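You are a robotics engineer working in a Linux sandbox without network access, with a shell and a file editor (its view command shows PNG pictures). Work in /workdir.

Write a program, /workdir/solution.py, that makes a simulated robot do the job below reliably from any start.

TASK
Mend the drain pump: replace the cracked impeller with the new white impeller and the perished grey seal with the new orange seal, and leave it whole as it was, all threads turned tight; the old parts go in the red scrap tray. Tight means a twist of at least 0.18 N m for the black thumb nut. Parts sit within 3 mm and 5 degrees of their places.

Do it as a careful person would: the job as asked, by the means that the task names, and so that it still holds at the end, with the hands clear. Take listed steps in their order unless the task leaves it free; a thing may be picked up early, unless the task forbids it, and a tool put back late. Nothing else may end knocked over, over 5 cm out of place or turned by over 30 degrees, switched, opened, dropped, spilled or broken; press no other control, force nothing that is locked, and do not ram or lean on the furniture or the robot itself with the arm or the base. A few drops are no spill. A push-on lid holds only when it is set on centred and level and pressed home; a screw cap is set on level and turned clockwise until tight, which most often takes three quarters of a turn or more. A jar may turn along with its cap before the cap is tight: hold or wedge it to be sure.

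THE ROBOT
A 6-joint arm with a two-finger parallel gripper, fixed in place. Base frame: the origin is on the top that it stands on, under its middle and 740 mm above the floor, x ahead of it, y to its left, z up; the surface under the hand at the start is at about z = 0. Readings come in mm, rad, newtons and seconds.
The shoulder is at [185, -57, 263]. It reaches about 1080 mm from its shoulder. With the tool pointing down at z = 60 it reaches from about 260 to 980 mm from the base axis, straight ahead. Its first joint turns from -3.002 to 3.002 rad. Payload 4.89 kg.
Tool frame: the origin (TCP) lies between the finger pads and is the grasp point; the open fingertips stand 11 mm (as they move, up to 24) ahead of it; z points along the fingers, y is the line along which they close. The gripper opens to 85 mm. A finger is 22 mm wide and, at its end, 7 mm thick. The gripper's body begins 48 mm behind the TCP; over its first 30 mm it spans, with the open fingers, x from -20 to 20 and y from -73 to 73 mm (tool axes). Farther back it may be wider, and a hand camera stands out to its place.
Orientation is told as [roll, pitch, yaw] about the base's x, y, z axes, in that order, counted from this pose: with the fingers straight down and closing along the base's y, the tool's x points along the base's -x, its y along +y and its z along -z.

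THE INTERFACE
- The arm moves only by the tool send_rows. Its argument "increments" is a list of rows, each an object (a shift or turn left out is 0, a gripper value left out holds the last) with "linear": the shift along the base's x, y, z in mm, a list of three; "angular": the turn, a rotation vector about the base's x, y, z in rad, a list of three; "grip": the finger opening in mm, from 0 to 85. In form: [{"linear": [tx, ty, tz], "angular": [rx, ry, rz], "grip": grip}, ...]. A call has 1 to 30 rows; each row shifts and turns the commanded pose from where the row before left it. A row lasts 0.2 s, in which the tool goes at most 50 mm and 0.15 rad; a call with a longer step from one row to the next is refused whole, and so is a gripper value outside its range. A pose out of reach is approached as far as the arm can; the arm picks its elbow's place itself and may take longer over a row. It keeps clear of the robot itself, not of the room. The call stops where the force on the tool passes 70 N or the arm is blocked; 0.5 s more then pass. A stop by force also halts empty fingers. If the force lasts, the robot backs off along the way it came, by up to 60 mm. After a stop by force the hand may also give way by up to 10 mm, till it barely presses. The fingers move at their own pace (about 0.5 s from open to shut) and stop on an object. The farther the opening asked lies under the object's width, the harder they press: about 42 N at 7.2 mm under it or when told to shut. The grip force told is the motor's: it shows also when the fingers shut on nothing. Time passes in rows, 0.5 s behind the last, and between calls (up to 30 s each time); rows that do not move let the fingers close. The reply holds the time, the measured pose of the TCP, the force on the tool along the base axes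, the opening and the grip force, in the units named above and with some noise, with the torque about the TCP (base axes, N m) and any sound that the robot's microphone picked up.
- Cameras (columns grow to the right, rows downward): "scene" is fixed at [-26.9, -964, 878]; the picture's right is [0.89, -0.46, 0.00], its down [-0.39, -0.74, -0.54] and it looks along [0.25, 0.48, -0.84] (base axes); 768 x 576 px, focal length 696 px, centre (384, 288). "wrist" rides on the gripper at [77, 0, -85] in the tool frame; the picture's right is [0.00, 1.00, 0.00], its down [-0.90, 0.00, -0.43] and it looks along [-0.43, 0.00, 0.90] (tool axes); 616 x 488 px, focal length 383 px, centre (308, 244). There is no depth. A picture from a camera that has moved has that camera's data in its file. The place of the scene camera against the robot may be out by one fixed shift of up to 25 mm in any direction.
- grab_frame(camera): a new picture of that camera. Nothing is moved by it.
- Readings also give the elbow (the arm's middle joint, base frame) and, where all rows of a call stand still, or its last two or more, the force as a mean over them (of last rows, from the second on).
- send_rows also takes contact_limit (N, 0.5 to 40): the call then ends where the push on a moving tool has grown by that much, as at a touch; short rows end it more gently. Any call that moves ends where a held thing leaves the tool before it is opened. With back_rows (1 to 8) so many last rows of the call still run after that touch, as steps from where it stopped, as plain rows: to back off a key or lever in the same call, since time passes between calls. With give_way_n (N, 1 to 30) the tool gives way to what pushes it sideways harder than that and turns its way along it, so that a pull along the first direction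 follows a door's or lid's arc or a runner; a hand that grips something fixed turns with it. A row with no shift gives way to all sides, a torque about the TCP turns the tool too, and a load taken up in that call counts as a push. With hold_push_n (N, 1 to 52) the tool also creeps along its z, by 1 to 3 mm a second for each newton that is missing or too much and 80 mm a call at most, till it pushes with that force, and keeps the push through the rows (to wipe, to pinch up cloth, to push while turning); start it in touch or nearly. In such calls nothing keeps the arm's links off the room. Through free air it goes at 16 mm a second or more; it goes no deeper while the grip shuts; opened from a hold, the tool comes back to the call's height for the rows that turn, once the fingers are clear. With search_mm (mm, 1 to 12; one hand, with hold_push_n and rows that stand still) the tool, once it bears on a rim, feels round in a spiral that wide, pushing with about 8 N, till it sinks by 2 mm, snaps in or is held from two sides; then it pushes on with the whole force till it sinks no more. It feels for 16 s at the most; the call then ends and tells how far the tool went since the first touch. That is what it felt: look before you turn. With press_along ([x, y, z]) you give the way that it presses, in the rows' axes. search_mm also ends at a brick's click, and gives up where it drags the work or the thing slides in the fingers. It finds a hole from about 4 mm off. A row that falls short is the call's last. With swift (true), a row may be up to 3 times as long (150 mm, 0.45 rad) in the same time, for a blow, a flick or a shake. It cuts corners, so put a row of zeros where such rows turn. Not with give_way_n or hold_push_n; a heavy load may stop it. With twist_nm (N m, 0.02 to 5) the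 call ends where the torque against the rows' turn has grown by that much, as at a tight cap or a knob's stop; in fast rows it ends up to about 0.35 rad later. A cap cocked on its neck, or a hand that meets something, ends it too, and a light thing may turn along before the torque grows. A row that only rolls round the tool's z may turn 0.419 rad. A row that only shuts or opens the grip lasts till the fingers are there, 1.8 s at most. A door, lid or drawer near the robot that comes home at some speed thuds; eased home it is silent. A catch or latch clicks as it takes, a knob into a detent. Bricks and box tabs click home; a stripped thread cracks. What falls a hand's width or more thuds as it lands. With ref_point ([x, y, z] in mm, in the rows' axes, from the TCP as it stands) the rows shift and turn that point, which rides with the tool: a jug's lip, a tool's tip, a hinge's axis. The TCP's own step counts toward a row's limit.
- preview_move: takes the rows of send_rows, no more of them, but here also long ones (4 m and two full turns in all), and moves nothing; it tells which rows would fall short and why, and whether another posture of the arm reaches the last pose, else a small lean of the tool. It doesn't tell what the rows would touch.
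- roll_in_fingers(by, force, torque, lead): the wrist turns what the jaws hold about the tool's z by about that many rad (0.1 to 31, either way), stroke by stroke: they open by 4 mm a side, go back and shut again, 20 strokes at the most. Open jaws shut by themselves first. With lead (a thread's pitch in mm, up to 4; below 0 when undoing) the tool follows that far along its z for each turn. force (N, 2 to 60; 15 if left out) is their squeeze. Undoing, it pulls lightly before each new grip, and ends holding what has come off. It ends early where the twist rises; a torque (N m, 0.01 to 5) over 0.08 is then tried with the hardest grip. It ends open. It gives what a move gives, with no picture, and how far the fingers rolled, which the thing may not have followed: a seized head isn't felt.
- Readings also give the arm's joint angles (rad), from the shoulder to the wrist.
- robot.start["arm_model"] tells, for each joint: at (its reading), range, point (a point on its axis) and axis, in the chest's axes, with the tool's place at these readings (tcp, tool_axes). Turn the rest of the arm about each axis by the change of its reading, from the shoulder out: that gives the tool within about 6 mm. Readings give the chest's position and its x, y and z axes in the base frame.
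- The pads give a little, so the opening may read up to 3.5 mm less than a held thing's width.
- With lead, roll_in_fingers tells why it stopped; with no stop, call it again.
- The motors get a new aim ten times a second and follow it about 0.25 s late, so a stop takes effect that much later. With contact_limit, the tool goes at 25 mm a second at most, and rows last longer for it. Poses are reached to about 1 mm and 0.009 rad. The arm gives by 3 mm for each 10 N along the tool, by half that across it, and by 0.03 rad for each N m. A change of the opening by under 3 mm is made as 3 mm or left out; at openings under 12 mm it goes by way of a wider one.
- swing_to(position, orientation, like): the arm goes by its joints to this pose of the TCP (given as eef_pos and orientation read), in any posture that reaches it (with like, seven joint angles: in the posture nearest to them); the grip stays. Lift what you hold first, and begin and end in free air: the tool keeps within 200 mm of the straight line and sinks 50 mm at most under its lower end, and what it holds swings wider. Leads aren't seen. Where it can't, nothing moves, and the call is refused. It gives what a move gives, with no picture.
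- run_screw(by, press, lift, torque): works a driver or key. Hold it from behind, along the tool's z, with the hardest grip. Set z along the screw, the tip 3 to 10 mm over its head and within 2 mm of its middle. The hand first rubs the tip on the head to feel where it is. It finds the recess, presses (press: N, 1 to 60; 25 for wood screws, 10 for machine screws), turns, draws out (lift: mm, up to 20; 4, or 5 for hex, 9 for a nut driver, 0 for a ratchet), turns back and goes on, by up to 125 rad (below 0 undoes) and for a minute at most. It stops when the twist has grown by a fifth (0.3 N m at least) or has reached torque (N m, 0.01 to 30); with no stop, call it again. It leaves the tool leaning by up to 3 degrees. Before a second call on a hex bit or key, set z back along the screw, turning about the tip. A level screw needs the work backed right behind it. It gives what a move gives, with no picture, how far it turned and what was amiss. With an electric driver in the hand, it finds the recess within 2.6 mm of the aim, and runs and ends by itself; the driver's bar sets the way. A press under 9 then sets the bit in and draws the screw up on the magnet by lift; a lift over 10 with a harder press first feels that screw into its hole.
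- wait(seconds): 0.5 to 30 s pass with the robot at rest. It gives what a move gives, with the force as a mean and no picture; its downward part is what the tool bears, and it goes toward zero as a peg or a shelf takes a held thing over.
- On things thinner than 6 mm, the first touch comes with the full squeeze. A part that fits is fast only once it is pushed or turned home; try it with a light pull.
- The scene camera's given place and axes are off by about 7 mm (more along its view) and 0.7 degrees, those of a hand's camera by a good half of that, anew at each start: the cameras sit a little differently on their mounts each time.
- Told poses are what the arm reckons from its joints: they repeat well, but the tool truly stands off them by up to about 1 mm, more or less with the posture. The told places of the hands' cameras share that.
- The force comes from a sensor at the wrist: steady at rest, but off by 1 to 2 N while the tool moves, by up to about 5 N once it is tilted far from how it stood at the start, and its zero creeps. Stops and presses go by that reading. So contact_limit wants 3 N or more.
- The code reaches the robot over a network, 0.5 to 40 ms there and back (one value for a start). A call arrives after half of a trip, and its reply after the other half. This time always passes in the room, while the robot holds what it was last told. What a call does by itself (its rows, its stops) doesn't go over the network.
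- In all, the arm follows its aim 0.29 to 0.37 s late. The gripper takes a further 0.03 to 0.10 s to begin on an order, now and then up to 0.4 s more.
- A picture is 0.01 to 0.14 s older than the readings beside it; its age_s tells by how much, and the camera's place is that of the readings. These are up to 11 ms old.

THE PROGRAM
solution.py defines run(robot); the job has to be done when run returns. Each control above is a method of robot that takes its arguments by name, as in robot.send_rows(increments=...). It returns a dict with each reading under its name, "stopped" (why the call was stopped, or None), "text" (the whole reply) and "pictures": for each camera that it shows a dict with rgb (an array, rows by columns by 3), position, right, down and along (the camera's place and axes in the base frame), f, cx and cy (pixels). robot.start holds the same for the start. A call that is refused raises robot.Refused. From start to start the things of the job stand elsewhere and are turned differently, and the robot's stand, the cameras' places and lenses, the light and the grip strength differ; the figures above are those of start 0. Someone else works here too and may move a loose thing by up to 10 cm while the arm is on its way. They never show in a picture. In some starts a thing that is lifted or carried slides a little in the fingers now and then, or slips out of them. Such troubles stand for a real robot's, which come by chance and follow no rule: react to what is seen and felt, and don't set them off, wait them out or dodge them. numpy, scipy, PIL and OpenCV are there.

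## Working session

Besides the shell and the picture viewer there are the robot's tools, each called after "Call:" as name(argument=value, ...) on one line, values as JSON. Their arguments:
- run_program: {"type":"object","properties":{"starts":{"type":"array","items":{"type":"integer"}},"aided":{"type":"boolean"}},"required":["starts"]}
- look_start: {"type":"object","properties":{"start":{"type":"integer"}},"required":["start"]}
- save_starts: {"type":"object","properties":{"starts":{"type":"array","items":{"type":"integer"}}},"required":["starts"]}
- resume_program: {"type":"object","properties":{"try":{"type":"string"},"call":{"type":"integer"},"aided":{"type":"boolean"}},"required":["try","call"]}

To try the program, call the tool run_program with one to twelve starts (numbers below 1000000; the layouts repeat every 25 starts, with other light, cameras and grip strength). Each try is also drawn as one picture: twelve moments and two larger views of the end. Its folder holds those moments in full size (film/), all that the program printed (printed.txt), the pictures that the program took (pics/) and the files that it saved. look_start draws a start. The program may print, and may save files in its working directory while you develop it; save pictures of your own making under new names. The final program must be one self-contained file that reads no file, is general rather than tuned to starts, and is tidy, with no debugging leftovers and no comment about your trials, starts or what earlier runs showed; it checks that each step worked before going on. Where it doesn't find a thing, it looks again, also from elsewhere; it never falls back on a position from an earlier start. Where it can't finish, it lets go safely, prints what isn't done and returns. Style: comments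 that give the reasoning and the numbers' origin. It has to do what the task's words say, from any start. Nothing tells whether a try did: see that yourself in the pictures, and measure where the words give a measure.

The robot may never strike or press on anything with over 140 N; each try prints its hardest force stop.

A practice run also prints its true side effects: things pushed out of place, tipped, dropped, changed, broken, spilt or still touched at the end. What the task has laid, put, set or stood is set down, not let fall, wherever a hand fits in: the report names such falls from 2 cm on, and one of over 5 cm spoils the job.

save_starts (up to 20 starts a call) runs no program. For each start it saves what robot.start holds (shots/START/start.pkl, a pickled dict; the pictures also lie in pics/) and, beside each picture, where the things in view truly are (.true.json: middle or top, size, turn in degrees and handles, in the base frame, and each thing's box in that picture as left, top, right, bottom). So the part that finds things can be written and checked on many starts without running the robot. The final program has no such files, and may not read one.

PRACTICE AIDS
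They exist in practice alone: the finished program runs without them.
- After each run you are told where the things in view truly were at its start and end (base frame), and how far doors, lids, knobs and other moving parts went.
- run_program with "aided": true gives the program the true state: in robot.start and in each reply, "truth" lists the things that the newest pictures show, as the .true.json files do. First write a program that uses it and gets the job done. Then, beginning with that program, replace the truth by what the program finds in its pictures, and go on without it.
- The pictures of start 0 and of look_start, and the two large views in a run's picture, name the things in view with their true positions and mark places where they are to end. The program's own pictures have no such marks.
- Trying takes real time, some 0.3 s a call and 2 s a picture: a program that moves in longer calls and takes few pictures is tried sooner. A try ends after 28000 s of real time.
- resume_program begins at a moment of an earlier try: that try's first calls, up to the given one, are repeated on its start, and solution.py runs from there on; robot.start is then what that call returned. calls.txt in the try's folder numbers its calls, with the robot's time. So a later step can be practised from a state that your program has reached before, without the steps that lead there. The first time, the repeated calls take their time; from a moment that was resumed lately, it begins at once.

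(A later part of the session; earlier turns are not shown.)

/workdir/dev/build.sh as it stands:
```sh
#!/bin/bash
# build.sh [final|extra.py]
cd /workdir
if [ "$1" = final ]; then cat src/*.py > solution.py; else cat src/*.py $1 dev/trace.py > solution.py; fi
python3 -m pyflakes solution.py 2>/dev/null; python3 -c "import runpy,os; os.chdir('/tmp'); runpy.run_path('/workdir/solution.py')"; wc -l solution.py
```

```bash
cd /workdir && sed -n 1,260p src/g_job.py
```

```text
PITCHES = (-0.62, 1.05)  # near the ground; beyond the first the camera is too low, beyond the second the wrist


class Handling(Cell):
    """Takes parts up and sets them down, wherever and however they lie."""

    def __init__(self, robot):
        super().__init__(robot)
        self.scrap = [self.old_impeller, self.old_seal]
        self.tried = []  # the poses chosen so far in this step

    def room_for(self, tools, grasp, scene, own=None):
        """The first of these poses at which the hand touches nothing, and the gap it leaves to other things."""
        for tool in tools:
            middles, radii = self.arm.balls(tool, grasp.opening, grasp.width)
            # A fingertip's corner stands 1.5 mm out of its ball.
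            if np.min(middles[:, 2] - radii - self.ground.height(middles, radii - 2)) < 2.5:
                continue
            if own and np.min(own.gaps(middles) - radii) < 0.5:
                continue
            # The hand comes down from above, and then goes along its fingers.
            back = -STANDOFF * tool.R[:, 2]
            way = middles + np.array([0 * back, back / 4, back / 2, back, back + 30 * UP, back + 60 * UP])[:, None]
            gap = np.min(scene.gaps(way.reshape(-1, 3)).reshape(len(way), -1) - radii)
            gap = min(gap, np.min(self.ground.gaps(middles) - radii))
            if gap > 1:
                return tool, min(gap, 15)
        return None, 0

    def best(self, options):
        """Of (cost, pose, ...) options, the cheapest that is in reach."""
        def cost(option):
            own, tool = option[:2]
            again = sum(np.linalg.norm(tool.p - old.p) < 30 and tool.angle_to(old) < 0.4 for old in self.tried)
            return own + 0.5 * abs(self.arm.roll_at(tool) - self.arm.roll) + 15 * again ** 2

        for option in sorted(options, key=cost):
            tool = option[1]
            off_stops = abs(self.arm.roll_at(tool)) < ROLL - 0.3 * tool.lean
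            if off_stops and self.arm.reaches(tool, self.clear()):
                self.tried.append(tool)
                return option[1:]
        return None

    def grasp_options(self, part):
        """The ways to take a loose part. The hand should lean little, and be able to stand the part upright."""
        scene, own = self.scene(part), Shape().plus(part.shape, part.pose)
        for rank, grasp in enumerate(part.grasps):
            for yaw, pitch in itertools.product(grasp.yaws, np.arange(-20, 22) * 0.15):
                aim = part.pose * grasp.tool(yaw, pitch)
                if aim.lean > PITCHES[1]:
                    continue
                # Where the fingers have no room, they may grip higher up or off their middle.
                tools = (aim.raised(up) * Pose([off, 0, 0]) for off in (0, -6, 6) for up in np.arange(0, 11, 1.5))
                biting = (tool for tool in tools if grasp.bite(tool.inverse() * part.pose) > 1.5)
                tool, gap = self.room_for(biting, grasp, scene, own)
                if tool:
                    cost = 40 * tool.lean + np.linalg.norm(tool.p - aim.p) + 10 * rank - gap
                    if part not in self.scrap:
                        cost += 80 * abs(pitch - np.clip(pitch, *PITCHES))
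                        cost += 30 * (not self.fits_on(part, grasp, tool.inverse() * part.pose))
                    yield cost, tool, grasp

    def fits_on(self, part, grasp, held):
        """Whether a part held so can go on the pump. The chamber goes on one way round only."""
        tool = self.seat(part) * held.inverse()
        right_way = part is not self.chamber or abs(self.arm.roll_at(tool)) < ROLL
        return grasp is part.grasps[0] and tool.lean < 0.25 and right_way

    def pick_up(self, part):
        choice = self.best(self.grasp_options(part))
        if not choice:
            raise Lost(part, "the hand can't get at the")
        tool, grasp = choice
        on_part = part.pose.inverse() * tool
        self.line_up(part, lambda: (part.pose * on_part).ahead(-STANDOFF), grasp.opening)
        self.close_on(part, grasp, part.pose * on_part, part.pose)

    def close_on(self, part, grasp, tool, pose):
        """From just short of a part: in, shut, check by the width that it is held, and lift it."""
        arm = self.arm
        if arm.lower(tool, up=-tool.R[:, 2]):
            raise Mishap(f'the fingers met something beside the {part.name}')
        if np.linalg.norm(arm.tool.p - tool.p) > 3:
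            raise Mishap(f"the hand doesn't get to the {part.name}")
        # Not all the way at once: fingers that miss would drag along whatever stands beside the part.
        for opening in (max(0, grasp.width - 6), 0):
            arm.grip(opening, 1)
            if abs(arm.opening - grasp.width) > 2.5:
                arm.grip(grasp.opening)
                raise Lost(part, 'the fingers missed the')
        self.lift(part, grasp, pose)

    def lift(self, part, grasp, pose):
        """Draws the part in the fingers straight up, till it is clear of all that guided it."""
        arm, before = self.arm, (part.where, part.pose)
        self.grasp, self.held = grasp, arm.tool.inverse() * pose
        self.held.p[1] -= self.held(grasp.level * UP)[1] + grasp.aside  # the pads centre it
        self.record(part, 'hand')
        self.look()
        if arm.feel(arm.tool.p[2] + 25, 40, 2.5):
            self.let_go(*before)
            raise Lost(part, 'something holds back the')

    def let_go(self, where, pose=None):
        arm = self.arm
        arm.ease()
        self.record(self.load, where, pose)
        arm.grip(self.grasp.opening - 2)
        arm.creep(arm.tool.ahead(-STANDOFF), 10, 10)

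    def laying_options(self, place):
        """The ways to bring the load down on a place, as nearly upright as the hand can turn it."""
        part, scene, square = self.load, self.scene(None), self.held.inverse()
        corners = part.shape.corners
        pitch = math.atan2(self.held.R[0, 2], -self.held.R[2, 2])
        for yaw, share in itertools.product(AROUND, (1, 0.8, 0.5, 0)):
            tip = share * np.clip(pitch, *PITCHES) - pitch
            axes = turn(yaw * UP) @ turn(tip * square.R[:, 1])
            x, y, _ = place - axes @ (part.top / 2 * UP)
            aim = Pose([x, y, place[2] + corners[:, 2].min() - (corners @ axes[2]).min()], axes) * square
            tool, gap = self.room_for((aim.raised(up) for up in np.arange(0, 11, 2)), self.grasp, scene)
            if tool:
                yield 40 * tool.lean + (45 if part in self.scrap else 80) * abs(tip) + tool.p[2] - aim.p[2] - gap, tool

    def set_down(self, pose, where):
        """Lowers the load till it rests, at about this pose; opens, and looks how it has come to lie."""
        arm, part, goal = self.arm, self.load, pose * self.held.inverse()
        # Making up for a turn in the fingers can swing a leaning hand's wrist into things.
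        if goal.lean > 0.4 and not self.room_for([goal.raised(5)], self.grasp, self.scene(None))[0]:
            raise Mishap(f'the {part.name} has turned in the fingers')
        # A part that hangs askew swings level before it is felt.
        if not (arm.lower(goal.raised(2.5), 3) or arm.feel(goal.p[2] - 28)) or arm.tool.p[2] > goal.p[2] + 10:
            raise Mishap(f"the {part.name} didn't come to rest where it should")
        self.let_go(where, pose)
        if pose.tilt > 0.05 or not self.follow(part, self.look()):
            self.locate(part)

    def free_places(self):
        """Places that are bare and level and leave room round the load, the nearest to the pump first."""
        chart, need = self.ground.chart, 75 if self.load is self.chamber else 30
        gap = np.minimum(self.ground.bare - need, self.ground.room - 90)
        for shape, pose in self.bodies(None):
            gap = np.minimum(gap, -chart.depth(chart.hull(pose(shape.corners))) - need - 40)
        reach = chart.away(self.arm.hub)
        # The hand moves most freely at middling reach, and well ahead of the mast behind the arm.
        cramped = np.max([CRAMPED - reach, reach - 750, self.arm.hub[0] + 50 - chart.xy[..., 0], 0 * reach], 0)
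        cost = chart.away(self.pump.pose.p) + 10 * np.maximum(0, -gap) + 3 * cramped + 1e4 * (reach < 340)
        for tool in self.tried:
            cost += 300 * (chart.away(tool.p) < 50)
        return [np.r_[xy, self.ground.height(xy)] for xy in chart.peaks(-cost, -1e4, 40, 30)]

    def park(self):
        """Sets the load down on a free place, to be fetched later."""
        for place in self.free_places():
            # The upright hand has to reach it there, also if it ends up a little nearer to the robot.
            nearer = place[:2] + 25 * unit(self.arm.hub - place[:2])
            if not self.arm.reaches(self.arm.rolled(nearer, place[2] + self.load.grasps[0].level, 0), self.clear()):
                continue
            choice = self.best(sorted(self.laying_options(place), key=lambda o: o[0])[:8])
            if choice:
                pose = choice[0] * self.held
                self.arm.travel(choice[0].raised(25), self.clear())
                self.look()
                return self.set_down(pose, 'loose')
        raise Mishap(f'there is no place in reach for the {self.load.name}')

    def lay_in_tray(self, along):
        """Lays the load in the tray, this far along it."""
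        choice = self.best(self.laying_options(self.tray.pose([along, 0, TRAY_FLOOR])))
        if not choice:
            raise Mishap('the scrap tray is out of reach')
        in_tray = self.tray.pose.inverse() * choice[0] * self.held
        self.line_up(self.tray, lambda: (self.tray.pose * in_tray * self.held.inverse()).ahead(-120))
        self.arm.creep((self.tray.pose * in_tray * self.held.inverse()).ahead(-50), 5, 10)
        self.set_down(self.tray.pose * in_tray, 'tray')

    def fetch(self, part):
        """Gets a part into the hand so that it can go on. One that has tipped is stood up first, in stages."""
        for _ in range(6):
            if part.where == 'loose':
                self.pick_up(part)
            if self.fits_on(part, self.grasp, self.held):
                return
            self.park()
        raise Mishap(f"the {part.name} doesn't stay upright")


STROKE = 2 * ROLL  # what the wrist turns in one go


class Job(Handling):
    """The repair, step by step."""

    def over_pump(self, poses, across=False):
        """Of these poses the one whose fingers stay clear of the studs, with the least wrist roll."""
        def cost(tool):
            off_line = abs(math.sin(tool.yaw - self.pump.pose.yaw - across * PI / 2))
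            roll = self.arm.roll_at(tool)
            # Of two that are as good the nearer wins, or the hand would swing to and fro between them.
            return 10 * off_line + abs(roll) + 0.1 * abs(roll - self.arm.roll) + 100 * (abs(roll) > 3)
        return min(poses, key=cost)

    def over_shaft(self, z):
        return self.over_pump(hand(self.pump.pose.p, z, self.pump.pose.yaw + half) for half in (0, PI))

    def grasp_at(self, part, pose):
        grasp = part.grasps[0]
        return self.over_pump((pose * grasp.tool(yaw) for yaw in grasp.yaws), part is self.chamber)

    def view_of(self, part):
        """A close picture of the chamber or the impeller on the pump."""
        return self.line_up(self.pump, lambda: self.grasp_at(part, self.seat(part)).raised(40), part.grasps[0].opening)

    def askew(self, part, pose):
        """Whether a part on the pump is turned from its place by over 3.5 degrees, of the 5 allowed."""
        return part.period > 0 and abs(wrap(pose.yaw - self.pump.pose.yaw, part.period)) > math.radians(3.5)

    # The nuts

    def at_nut(self, nut, roll, risen):
        return self.arm.rolled(self.seat(nut).p, EAR + risen + nut.grasps[0].tool(0).p[2], roll)

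    def reach_nut(self, nut, roll):
        """Brings the open fingers round a nut on its stud. Gives how high over the ear it stands."""
        view = self.line_up(self.pump, lambda: self.at_nut(nut, roll, STANDOFF), nut.grasps[0].opening)
        risen = np.clip(self.on_seat(nut, view).p[2] - EAR, 0, THREAD)
        if self.arm.lower(self.at_nut(nut, roll, risen)):
            raise Mishap(f'the fingers met something beside the {nut.name}')
        return risen

    def regrip(self, nut, roll, risen, hard=False):
        """Opens, rolls the wrist back and takes the nut anew."""
        arm, grasp = self.arm, nut.grasps[0]
        if arm.opening < grasp.width + 5:
            arm.grip(grasp.opening - 3)
        if abs(arm.roll - roll) > 0.1:
            arm.spin(arm.roll - roll)
        arm.settle(self.at_nut(nut, roll, risen))
        arm.grip(0 if hard else grasp.width - 2.3)
        if abs(arm.opening - grasp.width) > 1.8:
            raise Lost(nut, 'the fingers missed the')

    def threaded(self):
        """A light pull on the nut in the fingers: tells whether its thread holds it."""
        holds = self.arm.feel(self.arm.tool.p[2] + 5, 4, 1.0)
        if holds:
            self.arm.ease()
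        return holds

    def unscrew(self, nut):
        arm, risen = self.arm, self.reach_nut(nut, ROLL)
        for stroke in range(14):
            self.regrip(nut, ROLL, risen, hard=stroke == 0)
            arm.spin(STROKE, LEAD)
            risen = min(THREAD, risen + LEAD * STROKE / (2 * PI))
            held = arm.tool.inverse() * self.seat(nut).raised(risen)
            if risen == THREAD and not self.threaded():
```

```bash
cd /workdir && sed -n 260,500p src/g_job.py; cat dev/trace.py
```

```text
            if risen == THREAD and not self.threaded():
                arm.grip(0)
                return self.lift(nut, nut.grasps[0], arm.tool * held)
        raise Mishap(f"the {nut.name} doesn't come off its stud")

    def run_down(self, nut):
        """Starts a nut on its thread and runs it down to 0.1 mm over the ear: alone, it would lever the chamber up."""
        arm, risen, caught = self.arm, self.reach_nut(nut, -ROLL), False
        if risen > THREAD - 2:  # the picture tells the height only so well; from the top, the turns can be counted
            risen = THREAD
        for _ in range(13):
            self.regrip(nut, -ROLL, risen)
            if not caught:
                arm.send([{'linear': [0, 0, -1]}])  # 3 N, for the thread to take
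            stroke = np.clip((risen - 0.1) / LEAD * 2 * PI, 0.1, STROKE)
            free = arm.spin(-stroke, LEAD, twist_nm=0.15)
            caught = caught or self.threaded()
            if not caught:
                arm.feel(arm.tool.p[2] - 8)
                continue
            risen -= LEAD * stroke / (2 * PI)
            if stroke < STROKE or not free:
                return arm.grip(nut.grasps[0].opening)
        raise Mishap(f"the {nut.name}'s thread doesn't take")

    def wrench(self, nut):
        """Turns a nut finger tight. It goes bit by bit and reads the twist at rest, as a jerk can set off a stop.

        The pads slip on the knurl at 0.5 to 0.7 N m, by the grip's strength. Where they slip early, the
        nut must have resisted with 0.3 N m, well over the 0.18 asked for, through 2 rad of the hand's turn.
        """
        arm, step, resisted = self.arm, 0.07, 0.0
        self.reach_nut(nut, -ROLL)
        zero = arm.twist
        for _ in range(8):
            self.regrip(nut, -ROLL, -1, hard=True)
            for _ in range(int(STROKE / step)):
                arm.spin(-step)
                resisted += step * (arm.twist - zero > 0.3)
                if arm.twist - zero > 0.55 or resisted > 2:
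                    return arm.grip(nut.grasps[0].opening)
        raise Mishap(f'the {nut.name} turns on and on')

    def tighten(self):
        """The first nut is tried again at the end, when the second has drawn the chamber down."""
        for nut in self.nuts + self.nuts[:1]:
            self.wrench(nut)

    # Taking the pump apart

    def lift_off(self, part):
        """Takes the chamber or the impeller from its seat."""
        pose = self.on_seat(part, self.view_of(part))
        pose = pose.at_height(part.seat.p[2] + np.clip(pose.p[2] - part.seat.p[2], 0, part.proud))
        self.close_on(part, part.grasps[0], self.grasp_at(part, pose), pose)

    def pull_seal(self, seal):
        """Seated, the seal leaves no wall to take: it is first drawn up by its outside."""
        arm, grasp = self.arm, seal.grasps[0]
        for squeeze in (50, 48, 45, None):
            pose = self.on_seat(seal, self.line_up(self.pump, lambda: self.over_shaft(145), 68))
            if pose.p[2] > FLANGE + 5.5:
                break
            if squeeze is None or arm.lower(self.over_shaft(FLANGE + 1.5 + tip_ahead(56))):
                raise Mishap(f"the {seal.name} doesn't come up")
            arm.grip(squeeze, 1)
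            top = arm.tool.p[2] + FLANGE + seal.proud - 0.5 - pose.p[2]
            for _ in range(12):
                if arm.tool.p[2] > top - 0.5:
                    break
                arm.send([{'linear': [0, 0, min(2.5, top - arm.tool.p[2] + 0.3)]}, STILL, STILL])
            arm.ease()
            arm.grip(68)
        tool = self.grasp_at(seal, upright(pose.p, pose.p[2], self.pump.pose.yaw))
        arm.go(tool.at_height(arm.tool.p[2]), grasp.opening)
        self.close_on(seal, grasp, tool, pose)

    def take_off(self, part):
        if part in self.nuts:
            self.unscrew(part)
        elif part is self.old_seal:
            self.pull_seal(part)
        else:
            self.lift_off(part)

    # Putting it together

    def insert(self, part, meets):
        """Lowers the load onto its seat and lets go. It could first catch with its origin at this height."""
        arm, rests = self.arm, part.seat.p[2] + part.proud
        turns = np.arange(0, 2 * PI - 0.1, part.period or PI / 12)

        def goal(z):
            seats = (self.seat(part).at_height(z).moved([0, 0, 0, 0, 0, angle]) for angle in turns)
            return self.over_pump(seat * self.held.inverse() for seat in seats)

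        def sunk():
            return (arm.tool * self.held).p[2] < rests + 3

        for attempt in range(4):
            self.line_up(self.pump, lambda: goal(meets + 14))
            if not arm.lower(goal(meets + 2), 3):
                arm.feel(goal(rests - 4).p[2], step=1.2)
            if not sunk() and attempt > 0:
                arm.send([STILL] * 5, hold_push_n=8, search_mm=3)
            if sunk():
                if part is self.chamber:
                    arm.press(10)
                return self.let_go('pump')
            arm.go(goal(meets + 14))
        self.park()  # it may sit otherwise than it seems to, so it is taken anew
        raise Mishap(f"the {part.name} doesn't go onto its place")

    def press_home(self, part, opening):
        """Pushes a part home with the fingertips, and checks by their height that it went."""
        arm, home = self.arm, part.seat.p[2] + part.top + tip_ahead(opening)
        self.on_seat(part, self.line_up(self.pump, lambda: self.over_shaft(home + STANDOFF), opening))
        if not arm.lower(self.over_shaft(home + 10), 4):
            arm.feel(home - 3, 6)
        arm.press(47)  # push fits take 45 N at the most
        proud = arm.tool.p[2] - home
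        arm.go(self.over_shaft(home + 40))
        if abs(proud) > 2:
            raise Lost(part, "pressing doesn't seat the")

    # The plan

    def put_aside(self, part):
        if part.where == 'pump':
            self.take_off(part)
        elif part.where == 'loose':
            self.pick_up(part)  # it fell, and may lie in the way
        self.park()

    def discard(self, part):
        if part.where == 'pump':
            self.take_off(part)
        elif part.where == 'loose':
            self.pick_up(part)
        if part.where == 'hand':
            self.lay_in_tray(28 if part is self.old_seal else -38)
        if part.where != 'tray':
            raise Mishap(f"the {part.name} didn't stay in the tray")

    def put_on(self, part):
        if part.where != 'pump':
            self.fetch(part)
            self.insert(part, {self.new_seal: BOSS, self.new_impeller: SHAFT, self.chamber: 115}.get(part, STUD_TOP))
        # A part may roll in the fingers at the last, and the chamber also sinks with its ears beside the studs.
        if part.period and self.askew(part, self.on_seat(part, self.view_of(part))):
            self.lift_off(part)
            raise Mishap(f'the {part.name} went on askew')
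        if part in self.nuts:
            self.run_down(part)
        elif part is not self.chamber:
            self.press_home(part, 42 if part is self.new_seal else 0)

    def inspect(self):
        """A last close look: the chamber and both nuts must be down on their seats."""
        view = self.view_of(self.chamber)
        for part in [self.chamber] + self.nuts:
            pose = self.on_seat(part, view)
            if abs(pose.p[2] - part.seat.p[2]) > 3 or self.askew(part, pose):
                raise Unfinished(f"the {part.name} doesn't sit as it should")

    def steps(self):
        yield 'find the pump and the new parts', self.calibrate, ()
        for part in self.nuts + [self.chamber]:
            yield f'take off the {part.name}', self.put_aside, (part,)
        for part in self.scrap:
            yield f'lay the {part.name} in the tray', self.discard, (part,)
        for part in [self.new_seal, self.new_impeller, self.chamber] + self.nuts:
            yield f'fit the {part.name}', self.put_on, (part,)
        yield 'tighten the nuts', self.tighten, ()
        yield 'check the pump', self.inspect, ()

    def withdraw(self):
        """Frees the hand from whatever it touches, and lifts it clear."""
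        if not self.load:
            self.arm.grip(min(85, self.arm.opening + 6))
        self.arm.rise(self.clear())

    def recover(self, trouble):
        self.withdraw()
        if isinstance(trouble, Lost):
            (self.locate if trouble.thing in self.parts else self.search)(trouble.thing)
        elif self.ground:
            self.survey()

    def persist(self, step, args):
        """Does a step. After a mishap it looks how things stand, and goes on from there."""
        self.tried, trouble = [], None
        for _ in range(8):
            try:
                if trouble:
                    self.recover(trouble)
                return step(*args)
            except Dropped:
                trouble = Lost(self.load, 'the fingers lost the')
                self.record(self.load, 'loose', self.arm.tool * self.held)
            except Mishap as mishap:
                trouble = mishap
            print(f'Mishap: {trouble}.')
        raise Unfinished(trouble)

    def leave(self):
        """Sets down what the hand still holds, on a free place or else right where it is, and clears off."""
        with contextlib.suppress(Mishap, Unfinished):
            if self.load:
                self.park()
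        with contextlib.suppress(Mishap):
            if self.load:
                self.arm.feel(0, 5, 5)
                self.let_go('loose')
        self.load, self.arm.carrying = None, False
        with contextlib.suppress(Mishap):
            self.withdraw()
            self.arm.rise(300)


def run(robot):
    job = Job(robot)
    steps = list(job.steps())
    try:
        while steps:
            job.persist(*steps[0][1:])
            del steps[0]
        print('The pump is mended.')
    except Unfinished as trouble:
        print(f'Stopped: {trouble}. Not done: ' + '; '.join(step[0] for step in steps) + '.')
    job.leave()


# ---- development tracing (not part of the final program) ----
import functools, pickle, time, traceback, os
cv2.setNumThreads(1)
_T0 = time.time(); _LOG = open('log.txt', 'a', buffering=1); _D = [0]; _N = [0]; _TRUTH = {}; _CLK = [0.0]; _JOB = [None]
def _f(x):
    if isinstance(x, Pose): return '<%.1f %.1f %.1f y%.3f l%.3f>' % (*x.p, x.yaw, min(x.lean, x.tilt) if x.lean < 1.1 or x.tilt < 1.1 else x.tilt) + ("v" if x.lean < 1.1 else "")
    if isinstance(x, Thing): return x.name
    if isinstance(x, (float, np.floating)): return '%.2f' % x
    if isinstance(x, np.ndarray): return str(np.round(x, 2).tolist()) if x.size < 8 else 'arr'
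    if isinstance(x, (tuple, list)): return '(' + ', '.join(_f(q) for q in x[:6]) + ')'
    if isinstance(x, (str, int, bool, np.bool_)) or x is None: return str(x)
    return type(x).__name__
def _log(*a): _LOG.write('%4d %6.1f w%4.0f ' % (_N[0], _CLK[0], time.time() - _T0) + ' ' * _D[0] + ' '.join(a) + '\n')
def _wrap(owner, name, enter=True):
    fn = owner[name] if isinstance(owner, dict) else getattr(owner, name)
    @functools.wraps(fn)
    def w(*a, **k):
        args = ' '.join(_f(q) for q in a if not isinstance(q, (Cell, Arm)) and not callable(q) or isinstance(q, Pose))
        if enter: _log('>', name, args)
        _D[0] += enter
        try: r = fn(*a, **k)
        except Exception as e:
            _D[0] -= enter; _log('!', name, repr(e)); raise
        _D[0] -= enter
        if not enter: _log('=', name, args, '->', _f(r))
        elif r is not None: _log('<', name, _f(r))
        return r
    owner.__setitem__(name, w) if isinstance(owner, dict) else setattr(owner, name, w)
class _Spy:
    def __init__(self, robot): self._r = robot; self.start = robot.start; self.Refused = robot.Refused
    def __getattr__(self, name):
        def call(**k):
            r = getattr(self._r, name)(**k); _N[0] += 1; _CLK[0] = r.get('clock', _CLK[0])
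            if name == 'grab_frame':
                j = _JOB[0]
                pickle.dump(dict(n=_N[0], camera=k['camera'], tool=(j.arm.tool.p, j.arm.tool.R), opening=j.arm.opening, fault=j.fault, gains=j.gains, truth=r.get('truth'), load=j.load and j.load.name, held=j.held and (j.held.p, j.held.R)), open('views.pkl', 'ab'))
                _log('. picture', k['camera'])
            elif name == 'preview_move': _log('. preview', str(r.get('would fall short', 'ok'))[:150])
            else:
                extra = {q: v for q, v in r.items() if q not in ('stopped', 'text', 'clock', 'eef_pos', 'orientation', 'contact_force', 'mean force', 'torque', 'grip_width', 'grip_force', 'joint angles', 'elbow', 'chest position', 'chest axes', 'truth', 'pictures', "joints allow a turn about the tool's z of") and not q.startswith('stopped')}
                _log('.', '%dr' % len(k.get('increments', ())), str(r['eef_pos']), str(r['orientation']), 'F' + str(r.get('mean force', r['contact_force'])), 'Tz%.2f g%.1f/%.0f j%.2f' % (r['torque'][2], r['grip_width'], r['grip_force'], r['joint angles'][6]), (r['stopped'] or '')[8:60], str({q: v for q, v in k.items() if q != 'increments'} or ''), str(extra or '')[:300])
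            seen = {}
            for t in r.get('truth') or []:
                seen.setdefault(t['name'], []).append((t.get('centre', t.get('top')), t.get('yaw'), t.get('tilt')))
            for q, v in seen.items():
                new = [x for x in v if x not in _TRUTH.get(q, [])]
                if new: _log('    TRUTH', q, str(new))
                _TRUTH[q] = v if len(v) > 1 or 'nut' not in q else (v + [x for x in _TRUTH.get(q, []) if x not in v])[:2]
            return r
        return call
for _c in (Job, Handling):
    for _n, _v in list(vars(_c).items()):
        if callable(_v) and _n not in ('over_pump', 'over_shaft', 'grasp_at', 'at_nut', '__init__', 'steps', 'persist', 'take_off', 'room_for', 'grasp_options', 'laying_options', 'fits_on'): _wrap(_c, _n)
for _n in ('find_pump', 'calibrate', 'spot', 'search', 'follow', 'line_up', 'check_load', 'record', 'survey', 'locate', 'hunt', 'found', 'on_seat'): _wrap(Cell, _n)
for _n in ('lower', 'feel', 'press', 'ease'): _wrap(Arm, _n)
_fit = fit
_wrap(globals(), 'fit', False); _wrap(globals(), 'sightings', False)
_through = Hunt.through
def _hunt(self, middles):
    global fit
    keep, fit = fit, _fit; t = time.process_time()
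    try: r = _through(self, middles)
    finally: fit = keep
    _log('= hunt', _f(self.pose), _f(self.merit), 'cpu %.0f' % (time.process_time() - t)); return r
Hunt.through = _hunt
_init = Cell.__init__
def _new(self, robot): _JOB[0] = self; _init(self, robot)
Cell.__init__ = _new
_run = run
def run(robot):
    try: _run(_Spy(robot))
    except Exception:
        _LOG.write(traceback.format_exc()); print(traceback.format_exc()[-600:])
    print('t %.0f wall %.0f cpu %.0f calls %d' % (_CLK[0], time.time() - _T0, time.process_time(), _N[0]))
```

```bash
cd /workdir && cp -r src dev/src_051 && dev/build.sh && cat runs/047_start101/printed.txt runs/047_start104/printed.txt; cat dev/brief.sh dev/key.sh dev/show.sh; grep -n -i "force" runs/047_start101/calls.txt | head -5 | cut -c1-300; head -3 runs/047_start101/calls.txt | cut -c1-300
```

```text
1954 solution.py
Mishap: the fingers lost the chamber.
The pump is mended.
Mishap: the fingers met something beside the perished seal.
Mishap: the fingers met something beside the perished seal.
The pump is mended.
#!/bin/bash
# brief.sh log from to : compact view
awk -v a=${2:-0} -v b=${3:-9999} '$1>=a && $1<=b' $1 | sed -E -e 's/^ *([0-9]+) +[0-9.]+ w *[0-9]+ /\1/' -e 's/\(View\) Shape //' -e 's/the force on the tool changed by as much.*/TOUCH/' -e 's/the torque grew.*/TWIST/' -e "s/\{'contact_limit'[^}]*\}//" -e 's/, /,/g' | grep -v -E '> (check_load|follow|record|lower|ease|best|feel)|< (lower False|follow True|line_up)|picture wrist' | cut -c1-${W:-170}
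#!/bin/bash
# key.sh log from to : only the decisions, and the truth after the last move before each
awk -v a=${2:-0} -v b=${3:-9999} '$1>=a && $1<=b' $1 | sed -E -e 's/^ *([0-9]+) +[0-9.]+ w *[0-9]+ +/\1 /' -e 's/, /,/g' -e 's/\.0([],)])/\1/g' | awk '/TRUTH/{k=$3 $4; t[k]=$0; next} /= hunt|< best|> (recover|locate|survey|search|set_down|insert|park|lay_in|put_on|put_aside|discard|close_on)|HARNESS|! (put_on|put_aside|discard|recover)/{for(k in t){print "    " t[k]}; delete t; print}' | cut -c1-${W:-150}
#!/bin/bash
sed -e 's/, /,/g' -e 's/ j7 [-0-9.]*//' -e 's/ w[0-9]* / /' -e "s/('pump motor',\[246.0,-473.0,70.0\],-76.0,0),//" -e 's/\.0\([],]\)/\1/g' $1/printed.txt | sed -E 's/\] \[[-0-9.]+,[-0-9.]+,[-0-9.]+\] F/] F/' | cut -c1-${2:-190} | awk '/^   TRUTH/{printf "  %s", substr($0,10); next} {printf "\n%s", $0}'
1 0.0 s grab_frame
2 3.4 s send_rows
3 3.4 s grab_frame
```

Call:
run_program(starts=[101,104], aided=true)

```text
start 101: the program ran to its end; ended at 991 s after 639 calls; force stops 0; side effects: none; picture: runs/052_start101/film.png
truly, at the start (base frame, mm): pump motor middle [267.0, -441.0, 70.0], turned -72.0 degrees; new orange seal middle [396.0, -329.0, 15.0], turned 28.0 degrees; grey pump chamber middle [254.0, -445.0, 110.0], turned -72.0 degrees; new white impeller middle [286.0, -195.0, 21.0], turned 70.0 degrees; black thumb nut middle [250.0, -390.0, 126.0], turned -72.0 degrees; black thumb nut middle [284.0, -492.0, 126.0], turned -72.0 degrees; tray top [298.0, -694.0, 13.0], turned -85.0 degrees; drain pump leaflet middle [593.0, -406.0, 133.0], turned -85.0 degrees
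truly, at the end (base frame, mm): pump motor middle [266.0, -441.0, 70.0], turned -72.0 degrees; grey pump chamber middle [254.0, -445.0, 110.0], turned -72.0 degrees; new white impeller middle [266.0, -441.0, 100.0], turned 109.0 degrees; black thumb nut middle [250.0, -389.0, 126.0], turned 118.0 degrees; black thumb nut middle [283.0, -492.0, 126.0], turned 125.0 degrees; cracked impeller middle [301.0, -732.0, 25.0], turned -90.0 degrees; perished grey seal middle [295.0, -667.0, 19.0], turned -62.0 degrees; tray top [297.0, -694.0, 13.0], turned -85.0 degrees; pump repair board middle [329.0, -481.0, 5.0], turned -85.0 degrees; red scrap tray middle [297.0, -694.0, 23.0], turned -85.0 degrees; drain pump leaflet middle [593.0, -406.0, 133.0], turned -85.0 degrees
Mishap: the fingers met something beside the perished seal.
Mishap: the fingers met something beside the perished seal.
The pump is mended.
t 991 wall 2337 cpu 19 calls 639

start 104: the program ran to its end; ended at 909 s after 602 calls; force stops 0; side effects: none; picture: runs/052_start104/film.png
truly, at the start (base frame, mm): pump motor middle [224.0, 478.0, 70.0], turned 110.0 degrees; new orange seal middle [212.0, 278.0, 15.0], turned 69.0 degrees; grey pump chamber middle [237.0, 482.0, 110.0], turned 110.0 degrees; new white impeller middle [309.0, 310.0, 21.0], turned -157.0 degrees; black thumb nut middle [243.0, 427.0, 126.0], turned 110.0 degrees; black thumb nut middle [206.0, 528.0, 126.0], turned 110.0 degrees; cracked impeller middle [224.0, 478.0, 100.0], turned 110.0 degrees; tray top [285.0, 676.0, 13.0], turned 95.0 degrees; drain pump leaflet middle [-32.0, 460.0, 133.0], turned 95.0 degrees; pump repair board middle [255.0, 462.0, 5.0], turned 95.0 degrees; red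 scrap tray middle [285.0, 676.0, 23.0], turned 95.0 degrees
truly, at the end (base frame, mm): pump motor middle [224.0, 478.0, 70.0], turned 110.0 degrees; grey pump chamber middle [237.0, 483.0, 110.0], turned 110.0 degrees; new white impeller middle [224.0, 478.0, 100.0], turned -160.0 degrees; black thumb nut middle [243.0, 427.0, 126.0], turned -154.0 degrees; black thumb nut middle [206.0, 529.0, 126.0], turned -107.0 degrees; cracked impeller middle [289.0, 639.0, 25.0], turned 90.0 degrees; perished grey seal middle [283.0, 705.0, 19.0], turned 119.0 degrees; tray top [285.0, 676.0, 13.0], turned 95.0 degrees; pump repair board middle [255.0, 462.0, 5.0], turned 95.0 degrees; drain pump leaflet middle [-32.0, 460.0, 133.0], turned 95.0 degrees; red scrap tray middle [285.0, 676.0, 23.0], turned 95.0 degrees
Mishap: the fingers met something beside the perished seal.
The pump is mended.
t 909 wall 2129 cpu 17 calls 602
```

```bash
cd /workdir; for s in 101 104; do grep -n -E "> pull_seal|! pull_seal|> lay_in_tray" runs/052_start$s/log.txt | cut -c1-150; done
```

```text
496: 176  311.7 w 694  > lay_in_tray -38
550: 190  331.1 w 731  > pull_seal perished seal
603: 209  358.8 w 783  ! pull_seal Mishap('the fingers met something beside the perished seal')
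641: 220  379.9 w 808  > pull_seal perished seal
665: 228  395.8 w 828  ! pull_seal Mishap('the fingers met something beside the perished seal')
703: 239  416.9 w 856  > pull_seal perished seal
743: 251  437.6 w 889  > lay_in_tray 28
496: 182  305.2 w 679  > lay_in_tray -38
549: 196  323.5 w 722  > pull_seal perished seal
603: 216  350.4 w 775  ! pull_seal Mishap('the fingers met something beside the perished seal')
641: 227  370.1 w 799  > pull_seal perished seal
680: 239  391.6 w 831  > lay_in_tray 28
```

```bash
cd /workdir && W=200 dev/brief.sh runs/052_start101/log.txt 190 252 | grep -v -E "follow|= fit.*(Shape)?.*y.*l0.000> -> \(<.* 0.0 " | cut -c1-200 | head -130
```

```text
190    = fit <300.1 -732.0 13.0 y-1.571 l0.002> -> (<300.3 -732.2 13.0 y-1.561 l0.002>,0.86)
190> discard perished seal
190 > pull_seal perished seal
190  > line_up pump 68
191   . 4r [300.9,-731.7,199.9] [0.0,0.0,-1.569] F[0.3,-0.1,-0.3] Tz-0.01 g23.8/0 j0.14   
192   . 8r [266.1,-439.9,199.3] [0.002,-0.002,-1.25] F[0.2,-0.6,0.2] Tz0.01 g68.6/0 j-0.16   
193   . 6r [266.0,-441.1,145.2] [0.002,0.0,-1.251] F[0.0,-0.2,0.5] Tz0.02 g68.6/0 j-0.16   
194  > on_seat perished seal View
194   = fit <266.0 -440.5 75.0 y-1.251 l0.000> (1,1,2,0.03,0.03,0) -> (<265.9 -440.4 75.0 y-1.251 l0.004>,0.95)
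194   = fit <266.0 -440.5 78.0 y-1.251 l0.000> (1,1,2,0.03,0.03,0) -> (<265.9 -440.4 75.0 y-1.251 l0.004>,0.94)
194   = fit <266.0 -440.5 81.0 y-1.251 l0.000> (1,1,2,0.03,0.03,0) -> (<266.0 -440.7 82.8 y-1.251 l0.019>,0.51)
194   = fit <266.0 -440.5 84.0 y-1.251 l0.000> (1,1,2,0.03,0.03,0) -> (<266.0 -440.5 84.6 y-1.251 l0.008>,0.50)
194  < on_seat <265.9 -440.4 75.0 y-1.251 l0.004>
195   . 11r [266.5,-439.9,104.1] [-0.005,0.007,-1.251] F[0.0,-0.5,0.0] Tz0.01 g68.6/0 j-0.16   
196   . 2r [266.1,-440.6,100.0] [0.002,0.0,-1.251] F[-0.2,-0.6,0.3] Tz0.00 g68.6/0 j-0.16   
197   . 3r [265.4,-440.9,96.1] [-0.005,-0.004,-1.251] F[0.2,-0.1,0.3] Tz0.00 g68.6/0 j-0.16   
198  . 2r [265.6,-440.7,96.6] [-0.007,-0.005,-1.251] F[0.27,0.16,1.17] Tz0.00 g56.2/22 j-0.16   
198      TRUTH perished grey seal [([266.0,-441.0,81.0],-72.0,0)]
199  . 3r [265.8,-440.5,97.4] [-0.007,-0.004,-1.251] F[-0.19,0.03,-2.65] Tz-0.02 g56.2/22 j-0.16   
199      TRUTH perished grey seal [([266.0,-441.0,82.0],-72.0,0)]
200  . 3r [265.7,-440.6,101.0] [-0.007,-0.005,-1.251] F[-0.17,0.17,-2.86] Tz0.00 g56.2/22 j-0.16   
200      TRUTH perished grey seal [([266.0,-441.0,86.0],-72.0,0)]
201  . 3r [265.9,-440.8,103.7] [-0.007,-0.005,-1.251] F[-0.36,0.16,-1.76] Tz-0.02 g56.2/22 j-0.16   
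201      TRUTH perished grey seal [([266.0,-441.0,88.0],-72.0,0)]
202   . 2r [265.9,-440.8,103.7] [-0.007,-0.005,-1.251] F[-0.35,-0.22,-1.23] Tz0.00 g56.2/22 j-0.16   
203  . 1r [265.9,-440.8,103.7] [-0.007,-0.005,-1.251] F[-0.38,0.12,-0.31] Tz0.00 g67.9/0 j-0.16   
203  > line_up pump 68
204   . 5r [265.0,-440.0,145.7] [0.0,0.0,-1.251] F[0.5,-0.2,0.0] Tz0.01 g67.9/0 j-0.16   
205  > on_seat perished seal View
205   = fit <265.8 -440.9 75.0 y-1.252 l0.000> (1,1,2,0.03,0.03,0) -> (<266.1 -442.2 72.6 y-1.252 l0.103>,0.56)
205   = fit <265.8 -440.9 78.0 y-1.252 l0.000> (1,1,2,0.03,0.03,0) -> (<265.1 -440.6 82.3 y-1.252 l0.002>,0.96)
205   = fit <265.8 -440.9 81.0 y-1.252 l0.000> (1,1,2,0.03,0.03,0) -> (<265.1 -440.6 82.3 y-1.252 l0.002>,0.96)
205   = fit <265.8 -440.9 84.0 y-1.252 l0.000> (1,1,2,0.03,0.03,0) -> (<265.1 -440.6 82.3 y-1.252 l0.002>,0.95)
205  < on_seat <265.1 -440.6 82.3 y-1.252 l0.002>
206  . 2r [288.6,-433.3,145.1] [0.0,0.002,-1.251] F[-0.4,-0.4,-0.3] Tz0.02 g15.6/0 j-0.11   
206  > close_on perished seal Grasp <288.2 -433.0 112.5 y-1.252 l0.000>v <265.1 -440.6 82.3 y-1.252 l0.002>
207    . 7r [288.6,-433.2,120.9] [0.0,0.002,-1.251] F[0.0,-0.3,1.0] Tz0.00 g15.6/0 j-0.11   
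208    . 2r [288.0,-432.5,115.7] [0.005,-0.005,-1.252] F[0.5,0.8,0.8] Tz0.01 g15.6/0 j-0.12   
209    . 3r [288.7,-433.1,114.0] [0.002,0.002,-1.251] F[1.5,0.4,0.3] Tz0.02 g15.2/0 j-0.11 in row 3: TOUCH
209   < lower True
209  ! close_on Mishap('the fingers met something beside the perished seal')
209 ! pull_seal Mishap('the fingers met something beside the perished seal')
209! discard Mishap('the fingers met something beside the perished seal')
209> recover Mishap
209 > withdraw 
210  . 1r [288.0,-433.5,114.3] [0.004,0.0,-1.251] F[2.84,0.99,1.05] Tz0.01 g21.4/0 j-0.11   
211  . 3r [287.5,-432.9,200.4] [0.002,0.002,-1.251] F[-0.3,-0.1,0.2] Tz0.01 g21.1/0 j-0.11   
211 > survey 
212  . 5r [287.6,-433.0,335.7] [0.002,0.002,-1.251] F[-0.1,0.0,0.1] Tz-0.01 g21.1/0 j-0.11   
213  . 20r [284.7,-414.4,412.0] [0.0,0.44,0.934] F[0.6,1.0,-1.6] Tz-0.01 g85.0/0 j-2.15   
215  . 17r [293.5,-459.1,411.8] [0.0,0.441,-0.613] F[1.0,1.3,1.0] Tz0.11 g85.0/0 j-0.58   
217  . 18r [246.2,-467.0,411.6] [0.002,0.443,-2.21] F[-0.6,-0.2,2.0] Tz0.01 g85.0/0 j0.57   
219  . 17r [238.9,-422.8,411.7] [-0.004,0.447,2.513] F[-0.8,-0.7,-0.9] Tz0.08 g85.0/0 j2.13   
220   = fit <296.7 -694.1 9.0 y1.660 l0.000> -> (<296.6 -694.1 9.0 y1.660 l0.000>,0.76)
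220   = fit <402.4 -428.4 9.0 y0.523 l0.000> -> (<401.4 -428.5 9.0 y0.523 l0.000>,0.90)
220   = fit <284.8 -195.2 9.0 y1.384 l0.000> -> (<284.8 -194.8 9.0 y1.393 l0.000>,0.79)
220   = fit <394.3 -329.7 9.0 y-0.001 l0.000> -> (<394.7 -329.3 9.0 y-0.002 l0.000>,0.98)
220> discard perished seal
220 > pull_seal perished seal
220  > line_up pump 68
221   . 23r [264.8,-440.1,266.4] [-0.002,0.0,-1.252] F[0.5,0.1,0.7] Tz0.01 g68.2/0 j-0.16   
222   . 3r [265.6,-440.8,200.2] [-0.002,0.0,-1.252] F[-0.1,0.2,0.6] Tz0.02 g68.2/0 j-0.16   
223   . 6r [265.2,-440.6,144.6] [0.004,-0.004,-1.244] F[-0.3,0.0,0.9] Tz0.01 g68.2/0 j-0.17   
224  > on_seat perished seal View
224   = fit <265.8 -440.6 75.0 y-1.252 l0.000> (1,1,2,0.03,0.03,0) -> (<266.4 -442.8 71.4 y-1.253 l0.126>,0.62)
224   = fit <265.8 -440.6 78.0 y-1.252 l0.000> (1,1,2,0.03,0.03,0) -> (<265.1 -440.4 82.2 y-1.252 l0.001>,0.97)
224   = fit <265.8 -440.6 81.0 y-1.252 l0.000> (1,1,2,0.03,0.03,0) -> (<265.1 -440.4 82.2 y-1.252 l0.001>,0.97)
224   = fit <265.8 -440.6 84.0 y-1.252 l0.000> (1,1,2,0.03,0.03,0) -> (<265.1 -440.4 82.2 y-1.252 l0.001>,0.97)
224  < on_seat <265.1 -440.4 82.2 y-1.252 l0.001>
225  . 2r [288.2,-432.7,144.7] [-0.002,0.002,-1.251] F[-1.1,-0.3,0.1] Tz0.01 g16.0/0 j-0.11   
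225  > close_on perished seal Grasp <288.1 -432.8 112.5 y-1.252 l0.000>v <265.1 -440.4 82.2 y-1.252 l0.001>
226    . 7r [288.1,-433.0,120.4] [-0.002,0.002,-1.251] F[-0.1,0.3,0.3] Tz0.02 g16.0/0 j-0.11   
227    . 2r [288.3,-433.0,115.4] [0.003,-0.005,-1.251] F[0.6,0.0,0.3] Tz0.02 g15.6/0 j-0.11   
228    . 2r [289.0,-432.5,113.9] [-0.002,0.002,-1.251] F[0.9,0.0,1.2] Tz0.02 g15.6/0 j-0.11 in row 2: TOUCH
228   < lower True
228  ! close_on Mishap('the fingers met something beside the perished seal')
228 ! pull_seal Mishap('the fingers met something beside the perished seal')
228! discard Mishap('the fingers met something beside the perished seal')
228> recover Mishap
228 > withdraw 
229  . 1r [288.8,-432.7,114.3] [0.0,0.002,-1.251] F[2.49,0.81,1.29] Tz0.05 g21.4/0 j-0.11   
230  . 3r [288.3,-432.4,199.8] [-0.002,0.002,-1.251] F[0.1,-0.3,-0.4] Tz0.01 g21.4/0 j-0.11   
230 > survey 
231  . 5r [287.8,-432.9,336.8] [-0.002,0.002,-1.251] F[0.0,-0.1,0.2] Tz0.00 g21.4/0 j-0.11   
232  . 20r [284.1,-413.7,410.4] [0.004,0.441,0.934] F[0.4,0.7,-2.0] Tz-0.01 g85.0/0 j-2.15   
234  . 17r [293.3,-458.4,412.2] [0.004,0.445,-0.611] F[0.4,0.2,0.9] Tz0.03 g85.0/0 j-0.58   
236  . 18r [246.9,-468.0,412.0] [-0.004,0.44,-2.215] F[0.1,-0.6,1.9] Tz0.07 g85.0/0 j0.58   
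238  . 17r [238.9,-421.1,412.0] [-0.003,0.443,2.518] F[-1.6,-0.5,-0.6] Tz0.09 g85.0/0 j2.12   
239   = fit <296.6 -694.1 9.0 y1.660 l0.000> -> (<296.5 -693.9 9.0 y1.659 l0.000>,0.76)
239   = fit <401.4 -428.5 9.0 y0.523 l0.000> -> (<401.5 -428.4 9.0 y0.524 l0.000>,0.90)
239   = fit <284.8 -194.8 9.0 y1.393 l0.000> -> (<285.0 -194.7 9.0 y1.394 l0.000>,0.82)
239   = fit <394.7 -329.3 9.0 y-0.002 l0.000> -> (<394.8 -329.3 9.0 y-0.003 l0.000>,0.97)
239> discard perished seal
239 > pull_seal perished seal
239  > line_up pump 68
240   . 23r [265.6,-440.7,266.7] [0.003,0.0,-1.248] F[-0.4,-0.2,0.2] Tz0.03 g68.2/0 j-0.17   
241   . 3r [264.6,-440.9,200.1] [-0.004,-0.002,-1.25] F[-0.4,-0.6,0.8] Tz0.01 g68.2/0 j-0.16   
242   . 6r [265.3,-440.1,145.4] [0.005,0.005,-1.25] F[-0.1,-0.4,0.2] Tz0.02 g68.2/0 j-0.17   
243  > on_seat perished seal View
243   = fit <265.9 -440.7 75.0 y-1.252 l0.000> (1,1,2,0.03,0.03,0) -> (<266.2 -442.6 71.8 y-1.254 l0.108>,0.50)
243   = fit <265.9 -440.7 78.0 y-1.252 l0.000> (1,1,2,0.03,0.03,0) -> (<265.2 -440.4 82.3 y-1.252 l0.001>,0.96)
243   = fit <265.9 -440.7 81.0 y-1.252 l0.000> (1,1,2,0.03,0.03,0) -> (<265.2 -440.4 82.3 y-1.252 l0.001>,0.96)
243   = fit <265.9 -440.7 84.0 y-1.252 l0.000> (1,1,2,0.03,0.03,0) -> (<265.2 -440.4 82.3 y-1.252 l0.001>,0.96)
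243  < on_seat <265.2 -440.4 82.3 y-1.252 l0.001>
244  . 2r [288.5,-432.8,145.3] [-0.003,-0.002,-1.25] F[-0.4,-0.3,0.3] Tz0.01 g15.6/0 j-0.11   
244  > close_on perished seal Grasp <288.3 -432.8 112.5 y-1.252 l0.000>v <265.2 -440.4 82.3 y-1.252 l0.001>
245    . 7r [288.5,-432.8,120.7] [-0.003,-0.002,-1.25] F[-0.6,-0.3,0.7] Tz0.01 g15.6/0 j-0.11   
246    . 2r [288.6,-432.8,115.3] [0.004,0.004,-1.258] F[-0.3,0.2,0.6] Tz0.02 g15.6/0 j-0.10   
247    . 2r [288.9,-433.0,113.4] [-0.004,-0.004,-1.25] F[1.4,0.2,2.3] Tz0.02 g15.2/0 j-0.11   
248   . 2r [288.6,-432.6,113.0] [-0.002,-0.005,-1.248] F[2.11,-0.35,1.97] Tz0.11 g6.6/37 j-0.11   
248       TRUTH perished grey seal [([266.0,-441.0,88.0],-73.0,0)]
249   . 2r [288.6,-432.6,113.0] [-0.002,-0.005,-1.248] F[2.33,-0.54,1.87] Tz0.11 g6.6/36 j-0.11   
249   > lift perished seal Grasp <265.2 -440.4 82.3 y-1.252 l0.001>
250     = fit <0.2 -24.3 30.8 y0.004 l0.005>v (1,0.50,0,0,0,0) -> (<0.8 -24.5 30.8 y0.004 l0.005>v,0.95)
250     = fit <0.7 -24.3 30.8 y0.004 l0.005>v (2,1,2,0.02,0.05,0) -> (<0.7 -24.5 30.9 y0.004 l0.007>v,0.96)
250     = fit <-0.4 -25.4 33.8 y0.004 l0.005>v (2,1,2,0.02,0.05,0) -> (<0.7 -24.5 30.9 y0.004 l0.007>v,0.96)
250     = fit <2.4 -23.2 27.8 y0.004 l0.005>v (2,1,2,0.02,0.05,0) -> (<0.7 -24.5 30.9 y0.004 l0.007>v,0.96)
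250     = fit <-2.1 -26.6 36.8 y0.004 l0.005>v (2,1,2,0.02,0.05,0) -> (<0.7 -24.5 30.9 y0.004 l0.007>v,0.96)
251     . 10r [287.9,-432.7,138.0] [-0.002,-0.002,-1.25] F[-0.3,0.5,0.1] Tz0.01 g6.6/37 j-0.11   
251         TRUTH perished grey seal [([265.0,-441.0,113.0],-73.0,1)]
251    < feel False
251 > lay_in_tray 28
252   . preview ok
252  < best (<315.6 -654.4 43.8 y-1.043 l0.002>v)
252  > line_up scrap tray
```

```bash
cd /workdir && cat src/c_models.py; grep -n "def tip_ahead" -A6 src/*.py
```

```text
# The things as measured in the wrist camera's pictures, in mm. Each has its origin in the middle
# of its underside, save the motor, whose heights count from the table. The studs lie along the
# pump's x, the outlet points along its -y.
BOARD, FLANGE, BOSS, SHAFT, EAR, STUD_TOP, STUD_X = 9.0, 75.0, 85.0, 104.0, 117.0, 131.0, 54.0
IMPELLER_SEAT, TRAY_FLOOR, LEAFLET = 88.0, 4.0, 270.0
THREAD = 6.0  # a nut rises by this much before its thread lets go
LEAD = 1.0  # and by this much in one turn

# What is round in the chamber and in an impeller; the search begins with that.
POT = Shape().rod(33.1, 0, 39.8).rod(15.1, 42, 69.8, rims=[69.8]).circle(12.2, 69.8)
HUB = Shape().rod(19.1, 0, 1.8).rod(7.55, 1.8, 22.7, rims=[22.7]).circle(6.3, 24.7)
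NUT = Shape().rod(13.55, 7.3, 16.6).rod(8.35, 0.3, 7.3, rims=[0.3]).circle(3.1, 0).circle(3.1, 18)
SEAL = Shape().tube(23.3, 27.85, 1.6, 11.4)


def make_motor():
    shape = Shape().block(rectangle(-84.9, 84.9, -59.8, 59.8), BOARD, 23)
    half = [(68, -14), (68, 14), (22, 40), (-22, 40)]
    shape.block(half + [(-x, -y) for x, y in half], 70, 73.8)
    shape.solid(rectangle(-28, 28, -53, -20), 25, 62).solid(rectangle(-33, 33, -25, 25), 21, 70)
    shape.rod(22.7, FLANGE, 84.8, rims=[84.8]).solid(3 * compass(6), BOSS, SHAFT)
    for x in (-STUD_X, STUD_X):
        shape.rod(2.8, FLANGE, 129.5, Pose([x, 0, 0]), rims=[129.5])
    return shape


def make_chamber():
    shape = Shape().plus(POT)
    for side in (-1, 1):
        ear = [(side * 34, -12), (side * 66.2, -12), (side * 66.2, 12), (side * 34, 12)]
        shape.solid(ear, 35, 41.8).circle(4.1, 41.8, Pose([side * STUD_X, 0, 0]))
        for z in (35, 41.8):
            for a, b in zip(ear, ear[1:]):
                shape.line([*a, z], [*b, z])
    outlet = Pose([0, 0, 24.8], turn([PI / 2, 0, 0]))
    return shape.rod(10.1, 33, 54, outlet, rims=[]).solid(11 * compass(24), 54, 59, outlet).circle(9.7, 60.1, outlet)


def make_impeller():
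    shape, vane = HUB, Shape().solid(rectangle(7, 18.7, -1.2, 1.2), 2, 12.4)
    for y in (-1.2, 1.2):
        vane.line([7.5, y, 12.4], [18.7, y, 12.4]).line([18.7, y, 2.6], [18.7, y, 12.4])
    for k in range(4):
        shape = shape.plus(vane, upright((0, 0), 0, k * PI / 2))
    return shape


def make_tray():
    shape = Shape().solid(rectangle(-72, 72, -57, 57), 0, TRAY_FLOOR)
    for k, (along, out) in enumerate([(75, 60), (60, 75)] * 2):
        wall = Shape().solid(rectangle(-along, along, out - 2.4, out), 0, 27.1)
        for y in (out - 2.4, out):
            wall.line([13 - along, y, 27.1], [along - 13, y, 27.1])  # the corners are rounded
        shape = shape.plus(wall, upright((0, 0), 0, k * PI / 2))
    return shape


MOTOR, CHAMBER, IMPELLER, TRAY = make_motor(), make_chamber(), make_impeller(), make_tray()
src/b_fit.py:107:def tip_ahead(opening):
src/b_fit.py-108-    """How far the fingertips stand ahead of the TCP: they swing on links 57.5 mm long."""
src/b_fit.py-109-    return math.sqrt(57.5 ** 2 - (37 - (85.4 - opening) / 2) ** 2) - 33
src/b_fit.py-110-
src/b_fit.py-111-
src/b_fit.py-112-def fingers(opening):
src/b_fit.py-113-    """The gripper in the tool's frame, 2 mm too large so that its edges aren't matched."""
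```

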